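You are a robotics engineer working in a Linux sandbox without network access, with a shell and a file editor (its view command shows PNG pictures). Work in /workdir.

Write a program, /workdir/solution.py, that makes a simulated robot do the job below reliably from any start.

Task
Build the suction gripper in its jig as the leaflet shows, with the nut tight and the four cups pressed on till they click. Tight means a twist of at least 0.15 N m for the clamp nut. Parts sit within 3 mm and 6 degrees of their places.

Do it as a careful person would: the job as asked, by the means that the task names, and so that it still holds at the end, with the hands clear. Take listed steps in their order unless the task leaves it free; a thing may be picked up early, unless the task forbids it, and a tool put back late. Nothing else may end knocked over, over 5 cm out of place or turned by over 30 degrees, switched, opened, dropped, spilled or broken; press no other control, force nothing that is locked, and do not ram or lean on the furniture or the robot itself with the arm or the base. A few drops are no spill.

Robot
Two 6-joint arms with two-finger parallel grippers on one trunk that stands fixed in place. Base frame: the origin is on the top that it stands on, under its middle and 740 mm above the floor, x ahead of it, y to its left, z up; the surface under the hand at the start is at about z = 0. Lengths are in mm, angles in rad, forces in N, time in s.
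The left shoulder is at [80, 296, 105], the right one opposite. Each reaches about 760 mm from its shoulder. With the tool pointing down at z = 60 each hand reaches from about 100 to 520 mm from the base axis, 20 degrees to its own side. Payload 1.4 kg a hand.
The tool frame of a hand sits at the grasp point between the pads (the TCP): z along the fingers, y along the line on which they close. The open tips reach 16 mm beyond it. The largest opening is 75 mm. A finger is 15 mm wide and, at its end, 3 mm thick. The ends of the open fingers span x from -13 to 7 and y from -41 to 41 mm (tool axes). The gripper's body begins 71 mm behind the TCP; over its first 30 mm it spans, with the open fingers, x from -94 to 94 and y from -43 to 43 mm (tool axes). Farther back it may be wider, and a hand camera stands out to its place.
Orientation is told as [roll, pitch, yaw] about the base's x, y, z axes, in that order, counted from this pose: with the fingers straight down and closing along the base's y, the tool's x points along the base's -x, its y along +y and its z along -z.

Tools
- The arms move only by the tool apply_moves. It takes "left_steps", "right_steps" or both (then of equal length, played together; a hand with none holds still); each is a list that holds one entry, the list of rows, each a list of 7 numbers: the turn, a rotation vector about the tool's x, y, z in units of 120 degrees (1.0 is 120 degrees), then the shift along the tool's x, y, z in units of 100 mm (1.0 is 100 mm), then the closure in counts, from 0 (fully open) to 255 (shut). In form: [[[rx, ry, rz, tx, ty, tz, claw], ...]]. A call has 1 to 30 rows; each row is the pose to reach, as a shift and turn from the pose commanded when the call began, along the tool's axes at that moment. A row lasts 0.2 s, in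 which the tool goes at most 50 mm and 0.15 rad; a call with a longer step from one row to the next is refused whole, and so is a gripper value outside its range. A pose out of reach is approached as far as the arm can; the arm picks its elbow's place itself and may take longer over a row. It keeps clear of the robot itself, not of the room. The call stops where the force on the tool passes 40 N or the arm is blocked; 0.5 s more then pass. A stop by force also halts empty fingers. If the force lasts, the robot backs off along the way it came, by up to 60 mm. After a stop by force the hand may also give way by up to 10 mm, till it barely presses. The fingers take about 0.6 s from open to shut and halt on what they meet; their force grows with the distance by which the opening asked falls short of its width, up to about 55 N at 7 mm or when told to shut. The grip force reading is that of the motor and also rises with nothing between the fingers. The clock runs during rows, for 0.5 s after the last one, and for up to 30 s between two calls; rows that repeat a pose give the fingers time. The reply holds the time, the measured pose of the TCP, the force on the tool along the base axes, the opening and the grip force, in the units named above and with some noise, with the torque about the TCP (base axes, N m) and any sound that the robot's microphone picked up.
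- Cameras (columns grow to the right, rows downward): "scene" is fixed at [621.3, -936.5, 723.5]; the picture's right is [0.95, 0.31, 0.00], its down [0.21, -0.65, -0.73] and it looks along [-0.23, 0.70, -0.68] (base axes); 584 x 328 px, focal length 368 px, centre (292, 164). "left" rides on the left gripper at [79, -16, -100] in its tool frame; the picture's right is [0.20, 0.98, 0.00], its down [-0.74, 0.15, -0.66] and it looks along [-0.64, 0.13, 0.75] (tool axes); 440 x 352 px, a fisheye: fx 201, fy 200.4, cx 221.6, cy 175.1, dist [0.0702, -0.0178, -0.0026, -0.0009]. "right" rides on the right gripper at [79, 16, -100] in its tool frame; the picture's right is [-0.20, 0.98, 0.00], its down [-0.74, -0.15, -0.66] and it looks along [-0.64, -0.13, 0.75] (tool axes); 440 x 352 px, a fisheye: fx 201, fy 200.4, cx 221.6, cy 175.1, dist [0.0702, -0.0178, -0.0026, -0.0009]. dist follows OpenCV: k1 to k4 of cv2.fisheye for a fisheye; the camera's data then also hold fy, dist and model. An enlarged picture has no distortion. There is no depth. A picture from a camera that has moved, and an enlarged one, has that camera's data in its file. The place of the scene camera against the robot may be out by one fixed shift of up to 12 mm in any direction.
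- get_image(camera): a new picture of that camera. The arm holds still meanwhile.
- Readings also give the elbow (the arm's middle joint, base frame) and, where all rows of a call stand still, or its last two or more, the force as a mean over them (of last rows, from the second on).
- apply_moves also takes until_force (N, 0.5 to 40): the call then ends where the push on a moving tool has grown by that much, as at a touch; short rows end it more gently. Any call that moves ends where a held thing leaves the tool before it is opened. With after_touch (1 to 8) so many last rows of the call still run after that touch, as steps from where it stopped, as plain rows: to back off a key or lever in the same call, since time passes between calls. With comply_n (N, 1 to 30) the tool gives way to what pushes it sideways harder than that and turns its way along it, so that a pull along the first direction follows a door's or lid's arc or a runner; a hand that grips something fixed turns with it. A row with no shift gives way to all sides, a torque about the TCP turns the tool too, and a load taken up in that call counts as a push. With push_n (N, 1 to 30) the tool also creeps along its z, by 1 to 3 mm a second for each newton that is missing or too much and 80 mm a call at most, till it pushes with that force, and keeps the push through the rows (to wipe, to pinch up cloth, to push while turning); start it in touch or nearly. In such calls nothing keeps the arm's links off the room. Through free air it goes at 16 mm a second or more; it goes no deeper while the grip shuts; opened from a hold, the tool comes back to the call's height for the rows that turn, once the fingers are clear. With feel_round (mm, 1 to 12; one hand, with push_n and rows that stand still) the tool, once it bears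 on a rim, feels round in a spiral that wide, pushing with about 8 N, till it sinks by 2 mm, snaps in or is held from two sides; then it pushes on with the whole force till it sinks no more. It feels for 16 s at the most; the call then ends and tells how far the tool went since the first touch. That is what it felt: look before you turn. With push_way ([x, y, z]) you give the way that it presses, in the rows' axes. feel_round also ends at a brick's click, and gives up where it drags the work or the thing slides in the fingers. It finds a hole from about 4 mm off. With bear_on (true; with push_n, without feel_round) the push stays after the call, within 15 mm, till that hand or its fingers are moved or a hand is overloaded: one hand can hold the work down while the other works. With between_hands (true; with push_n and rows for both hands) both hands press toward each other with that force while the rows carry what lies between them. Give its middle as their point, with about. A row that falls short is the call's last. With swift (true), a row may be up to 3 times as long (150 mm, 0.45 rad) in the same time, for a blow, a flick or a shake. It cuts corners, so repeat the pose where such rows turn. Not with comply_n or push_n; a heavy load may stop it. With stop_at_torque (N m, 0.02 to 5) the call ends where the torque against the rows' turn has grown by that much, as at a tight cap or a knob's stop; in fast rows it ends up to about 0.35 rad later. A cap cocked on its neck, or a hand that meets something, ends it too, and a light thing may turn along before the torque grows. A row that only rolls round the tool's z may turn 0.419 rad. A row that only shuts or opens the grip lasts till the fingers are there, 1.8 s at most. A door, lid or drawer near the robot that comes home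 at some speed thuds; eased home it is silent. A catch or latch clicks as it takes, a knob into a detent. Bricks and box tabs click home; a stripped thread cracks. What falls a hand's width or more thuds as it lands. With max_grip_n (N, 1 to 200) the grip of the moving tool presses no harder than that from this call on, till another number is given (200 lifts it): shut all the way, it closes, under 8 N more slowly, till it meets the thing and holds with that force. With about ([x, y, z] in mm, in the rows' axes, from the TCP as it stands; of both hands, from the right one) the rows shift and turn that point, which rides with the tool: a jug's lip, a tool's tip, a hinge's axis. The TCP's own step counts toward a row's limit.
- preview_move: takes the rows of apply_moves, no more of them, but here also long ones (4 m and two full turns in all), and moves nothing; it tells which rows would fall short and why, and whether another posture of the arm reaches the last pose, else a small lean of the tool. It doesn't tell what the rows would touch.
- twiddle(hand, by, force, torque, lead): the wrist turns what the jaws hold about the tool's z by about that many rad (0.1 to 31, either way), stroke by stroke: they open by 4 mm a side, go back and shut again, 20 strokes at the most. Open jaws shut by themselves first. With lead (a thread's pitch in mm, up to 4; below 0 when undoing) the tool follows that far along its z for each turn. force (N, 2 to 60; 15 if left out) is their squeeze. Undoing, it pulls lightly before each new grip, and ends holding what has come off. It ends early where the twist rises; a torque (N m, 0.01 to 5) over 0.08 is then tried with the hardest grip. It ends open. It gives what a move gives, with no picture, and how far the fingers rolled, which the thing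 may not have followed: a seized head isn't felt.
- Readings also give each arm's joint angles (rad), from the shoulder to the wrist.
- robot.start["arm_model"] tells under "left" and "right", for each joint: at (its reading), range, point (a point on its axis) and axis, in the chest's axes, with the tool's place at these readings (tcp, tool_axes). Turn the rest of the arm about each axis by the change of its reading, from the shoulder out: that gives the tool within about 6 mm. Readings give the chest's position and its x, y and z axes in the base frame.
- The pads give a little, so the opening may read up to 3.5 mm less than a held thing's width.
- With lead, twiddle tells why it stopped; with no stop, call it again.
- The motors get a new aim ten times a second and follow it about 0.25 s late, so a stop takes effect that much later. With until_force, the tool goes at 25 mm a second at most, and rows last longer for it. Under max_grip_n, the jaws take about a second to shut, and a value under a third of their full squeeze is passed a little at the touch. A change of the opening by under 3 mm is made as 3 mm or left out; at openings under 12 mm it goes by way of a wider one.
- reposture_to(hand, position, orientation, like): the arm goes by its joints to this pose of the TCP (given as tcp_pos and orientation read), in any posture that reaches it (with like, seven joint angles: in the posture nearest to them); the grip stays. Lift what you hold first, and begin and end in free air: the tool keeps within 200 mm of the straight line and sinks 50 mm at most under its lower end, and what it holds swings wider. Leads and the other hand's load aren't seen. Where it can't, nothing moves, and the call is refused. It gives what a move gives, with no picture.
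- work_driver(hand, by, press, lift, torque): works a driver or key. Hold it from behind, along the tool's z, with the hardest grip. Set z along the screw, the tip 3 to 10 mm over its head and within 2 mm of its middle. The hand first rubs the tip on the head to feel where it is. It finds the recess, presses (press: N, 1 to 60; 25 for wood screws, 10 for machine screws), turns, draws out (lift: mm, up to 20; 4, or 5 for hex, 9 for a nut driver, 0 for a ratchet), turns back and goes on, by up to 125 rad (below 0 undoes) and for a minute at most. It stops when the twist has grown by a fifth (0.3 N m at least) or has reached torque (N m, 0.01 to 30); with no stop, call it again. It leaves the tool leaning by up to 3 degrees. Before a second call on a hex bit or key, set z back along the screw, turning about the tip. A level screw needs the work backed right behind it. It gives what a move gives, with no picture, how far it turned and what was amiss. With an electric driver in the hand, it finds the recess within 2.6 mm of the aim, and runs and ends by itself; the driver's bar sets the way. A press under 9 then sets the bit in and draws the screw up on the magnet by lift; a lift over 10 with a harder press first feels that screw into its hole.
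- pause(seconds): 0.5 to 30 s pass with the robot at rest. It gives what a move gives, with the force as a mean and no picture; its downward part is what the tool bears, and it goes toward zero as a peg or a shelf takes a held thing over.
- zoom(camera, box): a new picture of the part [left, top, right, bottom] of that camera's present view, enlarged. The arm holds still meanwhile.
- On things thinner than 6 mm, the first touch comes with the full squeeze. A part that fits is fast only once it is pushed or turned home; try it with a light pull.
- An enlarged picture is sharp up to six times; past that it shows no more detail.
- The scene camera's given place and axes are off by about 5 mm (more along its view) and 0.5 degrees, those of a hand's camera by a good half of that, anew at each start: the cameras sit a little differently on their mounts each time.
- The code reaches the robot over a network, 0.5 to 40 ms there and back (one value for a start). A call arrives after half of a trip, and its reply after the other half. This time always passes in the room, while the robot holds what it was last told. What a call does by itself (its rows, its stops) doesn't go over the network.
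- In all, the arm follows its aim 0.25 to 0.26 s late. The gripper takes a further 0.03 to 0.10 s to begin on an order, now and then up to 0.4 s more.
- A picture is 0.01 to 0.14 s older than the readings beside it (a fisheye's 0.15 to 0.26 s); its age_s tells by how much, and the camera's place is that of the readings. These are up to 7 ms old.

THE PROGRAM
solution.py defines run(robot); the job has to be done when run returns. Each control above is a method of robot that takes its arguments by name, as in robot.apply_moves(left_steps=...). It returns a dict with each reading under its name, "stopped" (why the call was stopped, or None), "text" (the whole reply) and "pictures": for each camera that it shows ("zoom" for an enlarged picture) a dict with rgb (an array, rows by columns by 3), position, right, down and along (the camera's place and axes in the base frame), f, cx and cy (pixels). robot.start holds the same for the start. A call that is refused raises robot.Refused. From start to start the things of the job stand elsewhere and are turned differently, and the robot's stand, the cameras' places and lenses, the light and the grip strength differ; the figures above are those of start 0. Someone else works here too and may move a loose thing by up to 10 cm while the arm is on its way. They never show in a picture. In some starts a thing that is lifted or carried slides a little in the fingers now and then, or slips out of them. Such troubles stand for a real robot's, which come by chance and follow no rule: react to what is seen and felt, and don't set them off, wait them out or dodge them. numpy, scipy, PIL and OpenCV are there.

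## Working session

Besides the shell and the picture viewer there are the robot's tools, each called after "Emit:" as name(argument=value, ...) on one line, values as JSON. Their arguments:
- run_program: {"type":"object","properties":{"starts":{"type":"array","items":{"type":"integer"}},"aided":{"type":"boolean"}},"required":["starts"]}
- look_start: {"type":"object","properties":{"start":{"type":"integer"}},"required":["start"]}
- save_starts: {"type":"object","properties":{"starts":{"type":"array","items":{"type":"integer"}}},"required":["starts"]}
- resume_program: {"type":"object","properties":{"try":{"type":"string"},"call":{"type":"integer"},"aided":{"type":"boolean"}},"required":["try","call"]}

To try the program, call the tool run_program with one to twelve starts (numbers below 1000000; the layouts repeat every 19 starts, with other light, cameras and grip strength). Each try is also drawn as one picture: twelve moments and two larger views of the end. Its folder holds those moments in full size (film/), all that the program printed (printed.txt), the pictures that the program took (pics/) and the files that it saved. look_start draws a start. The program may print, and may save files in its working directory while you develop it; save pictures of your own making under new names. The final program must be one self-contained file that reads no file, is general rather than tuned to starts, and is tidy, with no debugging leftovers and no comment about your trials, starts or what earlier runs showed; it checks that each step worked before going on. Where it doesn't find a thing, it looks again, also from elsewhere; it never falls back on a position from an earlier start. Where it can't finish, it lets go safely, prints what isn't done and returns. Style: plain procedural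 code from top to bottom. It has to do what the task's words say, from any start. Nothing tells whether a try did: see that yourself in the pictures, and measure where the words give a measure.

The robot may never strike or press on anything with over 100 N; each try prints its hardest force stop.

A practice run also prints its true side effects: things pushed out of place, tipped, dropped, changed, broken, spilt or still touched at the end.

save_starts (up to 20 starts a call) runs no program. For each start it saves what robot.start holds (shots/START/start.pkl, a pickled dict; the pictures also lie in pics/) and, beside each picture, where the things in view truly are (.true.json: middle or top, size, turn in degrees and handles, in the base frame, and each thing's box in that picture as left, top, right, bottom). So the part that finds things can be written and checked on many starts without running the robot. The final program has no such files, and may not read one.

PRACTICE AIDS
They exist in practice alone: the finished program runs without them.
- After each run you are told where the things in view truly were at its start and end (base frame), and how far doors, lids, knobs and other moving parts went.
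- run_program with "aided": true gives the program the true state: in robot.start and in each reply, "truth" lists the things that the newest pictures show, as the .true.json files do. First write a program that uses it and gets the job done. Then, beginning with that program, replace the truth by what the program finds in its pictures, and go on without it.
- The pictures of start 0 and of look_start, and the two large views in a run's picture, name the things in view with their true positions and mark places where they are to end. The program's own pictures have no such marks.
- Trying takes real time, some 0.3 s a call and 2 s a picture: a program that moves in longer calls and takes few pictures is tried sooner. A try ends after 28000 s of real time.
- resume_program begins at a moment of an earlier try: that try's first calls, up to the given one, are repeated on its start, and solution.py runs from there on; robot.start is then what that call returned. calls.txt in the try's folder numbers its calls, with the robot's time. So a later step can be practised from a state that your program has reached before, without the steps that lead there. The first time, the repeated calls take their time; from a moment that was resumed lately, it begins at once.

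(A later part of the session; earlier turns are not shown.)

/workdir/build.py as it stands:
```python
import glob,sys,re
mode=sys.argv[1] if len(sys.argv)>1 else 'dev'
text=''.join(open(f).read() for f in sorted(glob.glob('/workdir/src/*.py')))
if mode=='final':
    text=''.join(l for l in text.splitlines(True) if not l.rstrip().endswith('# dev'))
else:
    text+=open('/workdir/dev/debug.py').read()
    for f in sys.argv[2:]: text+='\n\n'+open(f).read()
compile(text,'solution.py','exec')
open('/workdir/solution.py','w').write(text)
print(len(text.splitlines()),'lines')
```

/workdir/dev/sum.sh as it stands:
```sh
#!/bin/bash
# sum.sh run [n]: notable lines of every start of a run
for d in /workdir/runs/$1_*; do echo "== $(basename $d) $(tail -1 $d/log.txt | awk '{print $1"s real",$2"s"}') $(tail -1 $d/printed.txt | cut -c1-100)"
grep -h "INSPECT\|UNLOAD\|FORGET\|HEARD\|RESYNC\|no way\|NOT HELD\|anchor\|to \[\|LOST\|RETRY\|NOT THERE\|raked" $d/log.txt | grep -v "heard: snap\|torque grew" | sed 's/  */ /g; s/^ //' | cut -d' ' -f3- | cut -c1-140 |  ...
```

Emit:
run_program(starts=[277,278,279,283,284,285,286,287,288,289,300,307])

```text
start 277: the program ran to its end; ended at 1472 s after 843 calls; force stops 0; side effects: none; picture: runs/055_start277/film.png
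truly, at the start (base frame, mm): square hub middle [89.0, -151.0, 35.0], turned 159.0 degrees; long arm middle [374.0, -28.0, 8.0], turned -51.0 degrees; short arm middle [687.0, -168.0, 11.0], turned -49.0 degrees; vacuum ejector middle [653.0, -381.0, 11.0], turned 134.0 degrees; cup stem middle [245.0, -297.0, 36.0], turned 95.0 degrees; coil spring middle [208.0, -56.0, 12.0], turned 22.0 degrees; cup stem middle [73.0, 46.0, 36.0], turned 8.0 degrees; coil spring middle [187.0, 22.0, 12.0], turned 146.0 degrees; cup stem middle [297.0, -28.0, 36.0], turned 55.0 degrees; coil spring middle [121.0, 107.0, 12.0], turned -51.0 degrees; cup stem middle [230.0, -15.0, 36.0], turned 62.0 degrees; coil spring middle [80.0, -33.0, 12.0], turned -16.0 degrees; clamp nut middle [500.0, -372.0, 9.0], turned 59.0 degrees; suction cup middle [656.0, -508.0, 16.0], turned 2.0 degrees; suction cup middle [335.0, -363.0, 16.0], turned 160.0 degrees; suction cup middle [570.0, -176.0, 16.0], turned -9.0 degrees
truly, at the end (base frame, mm): square hub middle [364.0, -202.0, 45.0], turned 134.0 degrees; long arm middle [364.0, -202.0, 40.0], turned 135.0 degrees; short arm middle [364.0, -201.0, 43.0], turned -45.0 degrees; vacuum ejector middle [367.0, -204.0, 59.0], turned -45.0 degrees; cup stem middle [406.0, -159.0, 46.0], turned 155.0 degrees; coil spring middle [431.0, -269.0, 60.0], turned -36.0 degrees; coil spring middle [297.0, -134.0, 60.0], turned 110.0 degrees; cup stem middle [321.0, -244.0, 46.0], turned 27.0 degrees; coil spring middle [321.0, -244.0, 60.0], turned -119.0 degrees; cup stem middle [431.0, -269.0, 46.0], turned 2.0 degrees; coil spring middle [406.0, -159.0, 60.0], turned -14.0 degrees; clamp nut middle [364.0, -202.0, 79.0], turned 49.0 degrees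; suction cup middle [321.0, -244.0, 88.0], turned 18.0 degrees; suction cup middle [406.0, -159.0, 88.0], turned -169.0 degrees; suction cup middle [297.0, -134.0, 88.0], turned 7.0 degrees; suction cup middle [431.0, -269.0, 88.0], turned -90.0 degrees
The gripper is built.

start 278: the program ran to its end; ended at 1515 s after 836 calls; force stops 0; side effects: none; picture: runs/055_start278/film.png
truly, at the start (base frame, mm): square hub middle [382.0, 89.0, 35.0], turned 33.0 degrees; long arm middle [231.0, 105.0, 8.0], turned -31.0 degrees; short arm middle [590.0, -122.0, 11.0], turned 23.0 degrees; vacuum ejector middle [536.0, -311.0, 11.0], turned 154.0 degrees; cup stem middle [417.0, -3.0, 36.0], turned -96.0 degrees; coil spring middle [267.0, 170.0, 12.0], turned -85.0 degrees; cup stem middle [276.0, 265.0, 36.0], turned 6.0 degrees; coil spring middle [138.0, -17.0, 12.0], turned -85.0 degrees; cup stem middle [103.0, 33.0, 36.0], turned 56.0 degrees; coil spring middle [327.0, 256.0, 12.0], turned -71.0 degrees; cup stem middle [198.0, -62.0, 36.0], turned -10.0 degrees; clamp nut middle [693.0, -428.0, 9.0], turned -153.0 degrees; suction cup middle [608.0, -358.0, 16.0], turned 128.0 degrees; suction cup middle [636.0, -293.0, 16.0], turned 69.0 degrees; suction cup middle [744.0, -307.0, 16.0], turned 30.0 degrees; suction cup middle [462.0, -488.0, 16.0], turned 70.0 degrees
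truly, at the end (base frame, mm): square hub middle [364.0, -131.0, 45.0], turned 44.0 degrees; long arm middle [364.0, -131.0, 40.0], turned 135.0 degrees; short arm middle [364.0, -131.0, 43.0], turned -45.0 degrees; vacuum ejector middle [367.0, -134.0, 59.0], turned -45.0 degrees; cup stem middle [297.0, -64.0, 46.0], turned -97.0 degrees; coil spring middle [297.0, -64.0, 60.0], turned -108.0 degrees; cup stem middle [322.0, -174.0, 46.0], turned -40.0 degrees; coil spring middle [406.0, -89.0, 60.0], turned -138.0 degrees; cup stem middle [431.0, -198.0, 46.0], turned -18.0 degrees; coil spring middle [322.0, -174.0, 60.0], turned 145.0 degrees; cup stem middle [406.0, -88.0, 46.0], turned -26.0 degrees; coil spring middle [431.0, -198.0, 60.0], turned -18.0 degrees; clamp nut middle [364.0, -131.0, 79.0], turned -106.0 degrees; suction cup middle [431.0, -198.0, 88.0], turned 158.0 degrees; suction cup middle [297.0, -64.0, 88.0], turned 113.0 degrees; suction cup middle [322.0, -174.0, 88.0], turned 45.0 degrees
The gripper is built.

start 279: the program ran to its end; ended at 1334 s after 770 calls; force stops 0; side effects: none; picture: runs/055_start279/film.png
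truly, at the start (base frame, mm): square hub middle [442.0, -67.0, 35.0], turned -25.0 degrees; long arm middle [280.0, -332.0, 8.0], turned 133.0 degrees; short arm middle [610.0, -298.0, 11.0], turned 134.0 degrees; vacuum ejector middle [413.0, -422.0, 11.0], turned -133.0 degrees; cup stem middle [370.0, 8.0, 36.0], turned 48.0 degrees; coil spring middle [478.0, -117.0, 12.0], turned 129.0 degrees; cup stem middle [211.0, 175.0, 36.0], turned 42.0 degrees; coil spring middle [321.0, 35.0, 12.0], turned 125.0 degrees; cup stem middle [303.0, -37.0, 36.0], turned -83.0 degrees; coil spring middle [106.0, -94.0, 12.0], turned -150.0 degrees; cup stem middle [248.0, 65.0, 36.0], turned 23.0 degrees; coil spring middle [381.0, -29.0, 12.0], turned -134.0 degrees; clamp nut middle [544.0, -576.0, 9.0], turned -125.0 degrees; suction cup middle [524.0, -164.0, 16.0], turned -170.0 degrees; suction cup middle [515.0, -460.0, 16.0], turned -57.0 degrees; suction cup middle [488.0, -387.0, 16.0], turned -3.0 degrees
truly, at the end (base frame, mm): square hub middle [364.0, -202.0, 45.0], turned -46.0 degrees; long arm middle [364.0, -202.0, 40.0], turned 135.0 degrees; short arm middle [364.0, -201.0, 43.0], turned 135.0 degrees; vacuum ejector middle [367.0, -205.0, 59.0], turned -45.0 degrees; cup stem middle [297.0, -134.0, 46.0], turned 18.0 degrees; coil spring middle [321.0, -244.0, 60.0], turned 126.0 degrees; cup stem middle [321.0, -244.0, 46.0], turned -18.0 degrees; coil spring middle [296.0, -135.0, 60.0], turned 113.0 degrees; cup stem middle [431.0, -268.0, 46.0], turned -127.0 degrees; coil spring middle [431.0, -268.0, 60.0], turned 130.0 degrees; cup stem middle [406.0, -159.0, 46.0], turned -19.0 degrees; coil spring middle [406.0, -159.0, 60.0], turned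 -154.0 degrees; clamp nut middle [364.0, -202.0, 79.0], turned -136.0 degrees; suction cup middle [297.0, -134.0, 88.0], turned -110.0 degrees; suction cup middle [321.0, -244.0, 88.0], turned -14.0 degrees; suction cup middle [431.0, -268.0, 88.0], turned 12.0 degrees
The gripper is built.

start 283: the program ran to its end; ended at 1600 s after 885 calls; force stops 0; side effects: none; picture: runs/055_start283/film.png
truly, at the start (base frame, mm): square hub middle [201.0, -40.0, 35.0], turned 69.0 degrees; long arm middle [324.0, 6.0, 8.0], turned -40.0 degrees; short arm middle [345.0, -442.0, 11.0], turned -107.0 degrees; vacuum ejector middle [487.0, -413.0, 11.0], turned -152.0 degrees; cup stem middle [285.0, -63.0, 36.0], turned -65.0 degrees; coil spring middle [415.0, -3.0, 12.0], turned -96.0 degrees; cup stem middle [127.0, 84.0, 36.0], turned -66.0 degrees; coil spring middle [50.0, 91.0, 12.0], turned 84.0 degrees; cup stem middle [174.0, -241.0, 36.0], turned -29.0 degrees; coil spring middle [260.0, 153.0, 12.0], turned -96.0 degrees; cup stem middle [164.0, 62.0, 36.0], turned 97.0 degrees; coil spring middle [59.0, 144.0, 12.0], turned 60.0 degrees; clamp nut middle [278.0, -323.0, 9.0], turned -50.0 degrees; suction cup middle [604.0, -389.0, 16.0], turned 147.0 degrees; suction cup middle [716.0, -501.0, 16.0], turned 44.0 degrees; suction cup middle [701.0, -382.0, 16.0], turned -10.0 degrees
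truly, at the end (base frame, mm): square hub middle [364.0, -202.0, 45.0], turned 45.0 degrees; long arm middle [364.0, -202.0, 40.0], turned -45.0 degrees; short arm middle [364.0, -202.0, 43.0], turned -45.0 degrees; vacuum ejector middle [367.0, -205.0, 59.0], turned -45.0 degrees; cup stem middle [431.0, -269.0, 46.0], turned -109.0 degrees; coil spring middle [296.0, -135.0, 60.0], turned -108.0 degrees; cup stem middle [321.0, -244.0, 46.0], turned -142.0 degrees; coil spring middle [406.0, -159.0, 60.0], turned -14.0 degrees; cup stem middle [406.0, -159.0, 46.0], turned 16.0 degrees; coil spring middle [321.0, -245.0, 60.0], turned -161.0 degrees; cup stem middle [297.0, -134.0, 46.0], turned 127.0 degrees; coil spring middle [431.0, -269.0, 60.0], turned -7.0 degrees; clamp nut middle [364.0, -202.0, 79.0], turned 20.0 degrees; suction cup middle [406.0, -159.0, 88.0], turned 178.0 degrees; suction cup middle [321.0, -244.0, 88.0], turned 59.0 degrees; suction cup middle [297.0, -134.0, 88.0], turned 35.0 degrees
The gripper is built.

start 284: the program ran to its end; ended at 1471 s after 835 calls; force stops 0; side effects: none; picture: runs/055_start284/film.png
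truly, at the start (base frame, mm): square hub middle [216.0, 66.0, 35.0], turned 2.0 degrees; long arm middle [282.0, 237.0, 8.0], turned 137.0 degrees; short arm middle [502.0, -162.0, 11.0], turned 54.0 degrees; vacuum ejector middle [483.0, -343.0, 11.0], turned 57.0 degrees; cup stem middle [215.0, 178.0, 36.0], turned 35.0 degrees; coil spring middle [260.0, -37.0, 12.0], turned -24.0 degrees; cup stem middle [160.0, -216.0, 36.0], turned 19.0 degrees; coil spring middle [315.0, 18.0, 12.0], turned -64.0 degrees; cup stem middle [378.0, -18.0, 36.0], turned 94.0 degrees; coil spring middle [116.0, -135.0, 12.0], turned 111.0 degrees; cup stem middle [397.0, 125.0, 36.0], turned 8.0 degrees; coil spring middle [173.0, 169.0, 12.0], turned 63.0 degrees; clamp nut middle [616.0, -550.0, 9.0], turned -153.0 degrees; suction cup middle [569.0, -434.0, 16.0], turned -43.0 degrees; suction cup middle [318.0, -433.0, 16.0], turned -44.0 degrees; suction cup middle [519.0, -502.0, 16.0], turned -80.0 degrees
truly, at the end (base frame, mm): square hub middle [364.0, -202.0, 45.0], turned -46.0 degrees; long arm middle [364.0, -202.0, 40.0], turned -45.0 degrees; short arm middle [364.0, -202.0, 43.0], turned 135.0 degrees; vacuum ejector middle [367.0, -205.0, 59.0], turned -45.0 degrees; cup stem middle [297.0, -134.0, 46.0], turned -9.0 degrees; coil spring middle [431.0, -268.0, 60.0], turned -70.0 degrees; cup stem middle [406.0, -159.0, 46.0], turned 49.0 degrees; coil spring middle [296.0, -134.0, 60.0], turned -89.0 degrees; cup stem middle [431.0, -269.0, 46.0], turned 51.0 degrees; coil spring middle [406.0, -159.0, 60.0], turned 100.0 degrees; cup stem middle [321.0, -244.0, 46.0], turned -52.0 degrees; coil spring middle [321.0, -244.0, 60.0], turned 49.0 degrees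; clamp nut middle [364.0, -202.0, 79.0], turned -98.0 degrees; suction cup middle [297.0, -134.0, 88.0], turned -12.0 degrees; suction cup middle [406.0, -159.0, 88.0], turned 2.0 degrees; suction cup middle [431.0, -269.0, 88.0], turned -50.0 degrees
The gripper is built.

start 285: the program ran to its end; ended at 1604 s after 891 calls; force stops 0; side effects: none; picture: runs/055_start285/film.png
truly, at the start (base frame, mm): square hub middle [162.0, -117.0, 35.0], turned -34.0 degrees; long arm middle [363.0, -3.0, 8.0], turned -36.0 degrees; short arm middle [590.0, -234.0, 11.0], turned 49.0 degrees; vacuum ejector middle [471.0, -349.0, 11.0], turned 50.0 degrees; cup stem middle [56.0, 81.0, 36.0], turned -105.0 degrees; coil spring middle [485.0, -137.0, 12.0], turned 60.0 degrees; cup stem middle [537.0, -258.0, 36.0], turned 105.0 degrees; coil spring middle [167.0, -193.0, 12.0], turned -180.0 degrees; cup stem middle [377.0, 142.0, 36.0], turned -15.0 degrees; coil spring middle [94.0, -60.0, 12.0], turned -48.0 degrees; cup stem middle [166.0, 111.0, 36.0], turned -2.0 degrees; coil spring middle [224.0, 133.0, 12.0], turned 84.0 degrees; clamp nut middle [606.0, -361.0, 9.0], turned 109.0 degrees; suction cup middle [680.0, -397.0, 16.0], turned -111.0 degrees; suction cup middle [493.0, -555.0, 16.0], turned 179.0 degrees; suction cup middle [705.0, -495.0, 16.0], turned -164.0 degrees
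truly, at the end (base frame, mm): square hub middle [364.0, -202.0, 45.0], turned -46.0 degrees; long arm middle [364.0, -202.0, 40.0], turned -45.0 degrees; short arm middle [364.0, -201.0, 43.0], turned 135.0 degrees; vacuum ejector middle [367.0, -205.0, 59.0], turned -45.0 degrees; cup stem middle [406.0, -159.0, 46.0], turned 180.0 degrees; coil spring middle [297.0, -134.0, 60.0], turned 91.0 degrees; cup stem middle [297.0, -135.0, 46.0], turned 135.0 degrees; coil spring middle [406.0, -159.0, 60.0], turned 128.0 degrees; cup stem middle [321.0, -244.0, 46.0], turned -58.0 degrees; coil spring middle [431.0, -269.0, 60.0], turned -120.0 degrees; cup stem middle [431.0, -269.0, 46.0], turned -78.0 degrees; coil spring middle [321.0, -244.0, 60.0], turned 40.0 degrees; clamp nut middle [364.0, -202.0, 79.0], turned -134.0 degrees; suction cup middle [297.0, -135.0, 88.0], turned -67.0 degrees; suction cup middle [431.0, -269.0, 88.0], turned -151.0 degrees; suction cup middle [321.0, -244.0, 88.0], turned -134.0 degrees
The gripper is built.

start 286: the program ran to its end; ended at 1692 s after 900 calls; force stops 0; side effects: none; picture: runs/055_start286/film.png
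truly, at the start (base frame, mm): square hub middle [433.0, 12.0, 35.0], turned -41.0 degrees; long arm middle [233.0, 181.0, 8.0], turned 146.0 degrees; short arm middle [542.0, -113.0, 11.0], turned 57.0 degrees; vacuum ejector middle [495.0, -273.0, 11.0], turned 164.0 degrees; cup stem middle [32.0, 177.0, 36.0], turned -116.0 degrees; cup stem middle [43.0, 82.0, 36.0], turned -29.0 degrees; cup stem middle [238.0, 70.0, 36.0], turned 1.0 degrees; cup stem middle [398.0, 115.0, 36.0], turned 178.0 degrees; clamp nut middle [648.0, -466.0, 9.0], turned -66.0 degrees; suction cup middle [604.0, -246.0, 16.0], turned -30.0 degrees; suction cup middle [403.0, -358.0, 16.0], turned 66.0 degrees; suction cup middle [574.0, -420.0, 16.0], turned 55.0 degrees; suction cup middle [389.0, -464.0, 16.0], turned 178.0 degrees; leaflet middle [521.0, 179.0, 133.0], turned -47.0 degrees; assembly jig middle [329.0, -95.0, 12.0], turned -45.0 degrees; tennis ball middle [724.0, -233.0, 37.0], turned 134.0 degrees
truly, at the end (base frame, mm): square hub middle [329.0, -95.0, 45.0], turned -46.0 degrees; long arm middle [329.0, -96.0, 40.0], turned 135.0 degrees; short arm middle [329.0, -96.0, 43.0], turned 135.0 degrees; vacuum ejector middle [332.0, -99.0, 59.0], turned -45.0 degrees; coil spring middle [371.0, -54.0, 60.0], turned -110.0 degrees; cup stem middle [371.0, -53.0, 46.0], turned -89.0 degrees; coil spring middle [396.0, -163.0, 60.0], turned -135.0 degrees; cup stem middle [396.0, -163.0, 46.0], turned -44.0 degrees; cup stem middle [286.0, -138.0, 46.0], turned 163.0 degrees; coil spring middle [286.0, -138.0, 60.0], turned -104.0 degrees; clamp nut middle [329.0, -95.0, 79.0], turned -8.0 degrees; suction cup middle [286.0, -138.0, 88.0], turned -1.0 degrees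; suction cup middle [371.0, -53.0, 88.0], turned 125.0 degrees; suction cup middle [261.0, -28.0, 88.0], turned 130.0 degrees; suction cup middle [396.0, -163.0, 88.0], turned -137.0 degrees
The gripper is built.

start 287: the program ran to its end; ended at 1358 s after 775 calls; force stops 0; side effects: none; picture: runs/055_start287/film.png
truly, at the start (base frame, mm): square hub middle [137.0, 34.0, 35.0], turned 156.0 degrees; long arm middle [360.0, -17.0, 8.0], turned 129.0 degrees; short arm middle [587.0, -213.0, 11.0], turned 38.0 degrees; vacuum ejector middle [548.0, -635.0, 11.0], turned -54.0 degrees; cup stem middle [234.0, -120.0, 36.0], turned -99.0 degrees; coil spring middle [186.0, 186.0, 12.0], turned -145.0 degrees; cup stem middle [188.0, -40.0, 36.0], turned -26.0 degrees; coil spring middle [248.0, 89.0, 12.0], turned -150.0 degrees; cup stem middle [95.0, -150.0, 36.0], turned -8.0 degrees; cup stem middle [180.0, -229.0, 36.0], turned 63.0 degrees; clamp nut middle [608.0, -439.0, 9.0], turned 77.0 degrees; suction cup middle [415.0, -458.0, 16.0], turned -145.0 degrees; suction cup middle [482.0, -150.0, 16.0], turned -51.0 degrees; suction cup middle [588.0, -307.0, 16.0], turned -113.0 degrees; suction cup middle [671.0, -339.0, 16.0], turned 56.0 degrees; leaflet middle [550.0, 34.0, 133.0], turned -48.0 degrees
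truly, at the end (base frame, mm): square hub middle [364.0, -202.0, 45.0], turned 134.0 degrees; long arm middle [364.0, -202.0, 40.0], turned -45.0 degrees; short arm middle [364.0, -202.0, 43.0], turned 135.0 degrees; vacuum ejector middle [367.0, -205.0, 59.0], turned -45.0 degrees; cup stem middle [297.0, -135.0, 46.0], turned -99.0 degrees; coil spring middle [322.0, -244.0, 60.0], turned 160.0 degrees; cup stem middle [322.0, -244.0, 46.0], turned -72.0 degrees; coil spring middle [296.0, -135.0, 60.0], turned 171.0 degrees; cup stem middle [431.0, -269.0, 46.0], turned -37.0 degrees; coil spring middle [406.0, -159.0, 60.0], turned 15.0 degrees; cup stem middle [406.0, -159.0, 46.0], turned 93.0 degrees; coil spring middle [431.0, -269.0, 60.0], turned 168.0 degrees; clamp nut middle [364.0, -202.0, 79.0], turned 67.0 degrees; suction cup middle [406.0, -159.0, 88.0], turned -100.0 degrees; suction cup middle [431.0, -269.0, 88.0], turned -96.0 degrees; suction cup middle [297.0, -135.0, 88.0], turned -97.0 degrees
The gripper is built.

start 288: the program ran to its end; ended at 1512 s after 829 calls; force stops 0; side effects: none; picture: runs/055_start288/film.png
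truly, at the start (base frame, mm): square hub middle [158.0, -102.0, 35.0], turned 21.0 degrees; long arm middle [467.0, -12.0, 8.0], turned -90.0 degrees; short arm middle [429.0, -361.0, 11.0], turned 98.0 degrees; vacuum ejector middle [202.0, -389.0, 11.0], turned 91.0 degrees; cup stem middle [442.0, -152.0, 36.0], turned -58.0 degrees; coil spring middle [514.0, 93.0, 12.0], turned -136.0 degrees; cup stem middle [302.0, -33.0, 36.0], turned 92.0 degrees; coil spring middle [266.0, 237.0, 12.0], turned 175.0 degrees; cup stem middle [282.0, 164.0, 36.0], turned 130.0 degrees; coil spring middle [358.0, 291.0, 12.0], turned -63.0 degrees; cup stem middle [218.0, 142.0, 36.0], turned -159.0 degrees; coil spring middle [380.0, -24.0, 12.0], turned -49.0 degrees; clamp nut middle [357.0, -465.0, 9.0], turned -100.0 degrees; suction cup middle [372.0, -534.0, 16.0], turned 8.0 degrees; suction cup middle [114.0, -510.0, 16.0], turned 74.0 degrees; suction cup middle [273.0, -621.0, 16.0], turned -56.0 degrees
truly, at the end (base frame, mm): square hub middle [315.0, -200.0, 45.0], turned -1.0 degrees; long arm middle [315.0, -200.0, 40.0], turned -90.0 degrees; short arm middle [315.0, -200.0, 43.0], turned 90.0 degrees; vacuum ejector middle [315.0, -205.0, 59.0], turned -90.0 degrees; cup stem middle [315.0, -105.0, 46.0], turned -43.0 degrees; coil spring middle [314.0, -295.0, 60.0], turned 113.0 degrees; cup stem middle [375.0, -200.0, 46.0], turned 61.0 degrees; coil spring middle [314.0, -105.0, 60.0], turned 131.0 degrees; cup stem middle [255.0, -200.0, 46.0], turned 71.0 degrees; coil spring middle [254.0, -200.0, 60.0], turned -176.0 degrees; cup stem middle [315.0, -295.0, 46.0], turned 145.0 degrees; coil spring middle [374.0, -200.0, 60.0], turned -67.0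 degrees; clamp nut middle [315.0, -200.0, 79.0], turned -18.0 degrees; suction cup middle [255.0, -200.0, 88.0], turned 53.0 degrees; suction cup middle [375.0, -200.0, 88.0], turned 180.0 degrees; suction cup middle [315.0, -295.0, 88.0], turned 5.0 degrees
The gripper is built.

start 289: the program ran to its end; ended at 1391 s after 799 calls; force stops 0; side effects: none; picture: runs/055_start289/film.png
truly, at the start (base frame, mm): square hub middle [207.0, -14.0, 35.0], turned -18.0 degrees; long arm middle [367.0, 0.0, 8.0], turned -51.0 degrees; short arm middle [611.0, -218.0, 11.0], turned 56.0 degrees; vacuum ejector middle [553.0, -327.0, 11.0], turned 161.0 degrees; cup stem middle [387.0, 156.0, 36.0], turned 168.0 degrees; coil spring middle [286.0, -314.0, 12.0], turned -10.0 degrees; cup stem middle [256.0, -85.0, 36.0], turned -116.0 degrees; coil spring middle [409.0, 101.0, 12.0], turned 137.0 degrees; cup stem middle [218.0, -230.0, 36.0], turned 39.0 degrees; cup stem middle [312.0, 197.0, 36.0], turned 163.0 degrees; coil spring middle [256.0, 200.0, 12.0], turned 92.0 degrees; clamp nut middle [480.0, -132.0, 9.0], turned 106.0 degrees; suction cup middle [514.0, -420.0, 16.0], turned -167.0 degrees; suction cup middle [450.0, -497.0, 16.0], turned -125.0 degrees; suction cup middle [517.0, -611.0, 16.0], turned -155.0 degrees; suction cup middle [678.0, -424.0, 16.0], turned -172.0 degrees
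truly, at the end (base frame, mm): square hub middle [364.0, -202.0, 45.0], turned 44.0 degrees; long arm middle [364.0, -202.0, 40.0], turned 135.0 degrees; short arm middle [364.0, -202.0, 43.0], turned 135.0 degrees; vacuum ejector middle [367.0, -205.0, 59.0], turned -45.0 degrees; cup stem middle [321.0, -244.0, 46.0], turned 123.0 degrees; coil spring middle [406.0, -159.0, 60.0], turned 20.0 degrees; cup stem middle [431.0, -269.0, 46.0], turned -161.0 degrees; coil spring middle [297.0, -134.0, 60.0], turned 131.0 degrees; cup stem middle [407.0, -159.0, 46.0], turned 68.0 degrees; coil spring middle [431.0, -269.0, 60.0], turned 47.0 degrees; cup stem middle [297.0, -134.0, 46.0], turned 133.0 degrees; coil spring middle [321.0, -244.0, 60.0], turned 48.0 degrees; clamp nut middle [364.0, -202.0, 79.0], turned -156.0 degrees; suction cup middle [431.0, -269.0, 88.0], turned -152.0 degrees; suction cup middle [407.0, -159.0, 88.0], turned -81.0 degrees; suction cup middle [297.0, -134.0, 88.0], turned -96.0 degrees
The gripper is built.

start 300: the program ran to its end; ended at 1932 s after 1029 calls; force stops 0; side effects: none; picture: runs/055_start300/film.png
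truly, at the start (base frame, mm): square hub middle [431.0, 250.0, 35.0], turned -111.0 degrees; long arm middle [408.0, 441.0, 8.0], turned -87.0 degrees; short arm middle [399.0, 114.0, 11.0], turned -171.0 degrees; vacuum ejector middle [396.0, -171.0, 11.0], turned 150.0 degrees; cup stem middle [136.0, 369.0, 36.0], turned -175.0 degrees; coil spring middle [456.0, 526.0, 12.0], turned -17.0 degrees; cup stem middle [201.0, 753.0, 36.0], turned 127.0 degrees; coil spring middle [332.0, 723.0, 12.0], turned -27.0 degrees; cup stem middle [191.0, 571.0, 36.0], turned -20.0 degrees; coil spring middle [269.0, 592.0, 12.0], turned 180.0 degrees; cup stem middle [286.0, 641.0, 36.0], turned -24.0 degrees; coil spring middle [351.0, 448.0, 12.0], turned -10.0 degrees; clamp nut middle [165.0, -117.0, 9.0], turned 162.0 degrees; suction cup middle [69.0, 142.0, 16.0], turned 114.0 degrees; suction cup middle [233.0, -201.0, 16.0], turned -84.0 degrees; suction cup middle [286.0, -101.0, 16.0], turned 155.0 degrees
truly, at the end (base frame, mm): square hub middle [265.0, 250.0, 45.0], turned -91.0 degrees; long arm middle [265.0, 250.0, 40.0], turned 90.0 degrees; short arm middle [265.0, 250.0, 43.0], turned -90.0 degrees; vacuum ejector middle [265.0, 245.0, 59.0], turned -90.0 degrees; coil spring middle [265.0, 345.0, 60.0], turned -25.0 degrees; coil spring middle [205.0, 250.0, 60.0], turned -81.0 degrees; cup stem middle [325.0, 250.0, 46.0], turned -94.0 degrees; coil spring middle [265.0, 156.0, 60.0], turned 81.0 degrees; cup stem middle [265.0, 155.0, 46.0], turned -128.0 degrees; coil spring middle [325.0, 250.0, 60.0], turned -46.0 degrees; clamp nut middle [265.0, 250.0, 79.0], turned -139.0 degrees; suction cup middle [325.0, 250.0, 88.0], turned 157.0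 degrees; suction cup middle [205.0, 250.0, 88.0], turned 6.0 degrees; assembly jig middle [265.0, 250.0, 12.0], turned -90.0 degrees
The gripper is built.

start 307: the program ran to its end; ended at 1506 s after 836 calls; force stops 0; side effects: none; picture: runs/055_start307/film.png
truly, at the start (base frame, mm): square hub middle [158.0, -102.0, 35.0], turned 21.0 degrees; long arm middle [467.0, -12.0, 8.0], turned -90.0 degrees; short arm middle [429.0, -361.0, 11.0], turned 98.0 degrees; vacuum ejector middle [202.0, -389.0, 11.0], turned 91.0 degrees; cup stem middle [442.0, -152.0, 36.0], turned -58.0 degrees; coil spring middle [514.0, 93.0, 12.0], turned -136.0 degrees; cup stem middle [302.0, -33.0, 36.0], turned 92.0 degrees; coil spring middle [266.0, 237.0, 12.0], turned 175.0 degrees; cup stem middle [282.0, 164.0, 36.0], turned 130.0 degrees; coil spring middle [358.0, 291.0, 12.0], turned -63.0 degrees; cup stem middle [218.0, 142.0, 36.0], turned -159.0 degrees; coil spring middle [380.0, -24.0, 12.0], turned -49.0 degrees; clamp nut middle [357.0, -465.0, 9.0], turned -100.0 degrees; suction cup middle [372.0, -534.0, 16.0], turned 8.0 degrees; suction cup middle [114.0, -510.0, 16.0], turned 74.0 degrees; suction cup middle [273.0, -621.0, 16.0], turned -56.0 degrees
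truly, at the end (base frame, mm): square hub middle [315.0, -200.0, 45.0], turned -1.0 degrees; long arm middle [315.0, -200.0, 40.0], turned -90.0 degrees; short arm middle [315.0, -200.0, 43.0], turned 90.0 degrees; vacuum ejector middle [315.0, -205.0, 59.0], turned -90.0 degrees; cup stem middle [315.0, -105.0, 46.0], turned -43.0 degrees; coil spring middle [314.0, -295.0, 60.0], turned 177.0 degrees; cup stem middle [375.0, -200.0, 46.0], turned 61.0 degrees; coil spring middle [314.0, -105.0, 60.0], turned 143.0 degrees; cup stem middle [255.0, -200.0, 46.0], turned 71.0 degrees; coil spring middle [255.0, -200.0, 60.0], turned -134.0 degrees; coil spring middle [374.0, -200.0, 60.0], turned -67.0 degrees; clamp nut middle [315.0, -200.0, 79.0], turned -20.0 degrees; suction cup middle [255.0, -200.0, 88.0], turned 67.0 degrees; suction cup middle [375.0, -200.0, 88.0], turned 180.0 degrees; suction cup middle [315.0, -295.0, 88.0], turned 5.0 degrees; suction cup middle [315.0, -105.0, 88.0], turned 30.0 degrees
The gripper is built.
```

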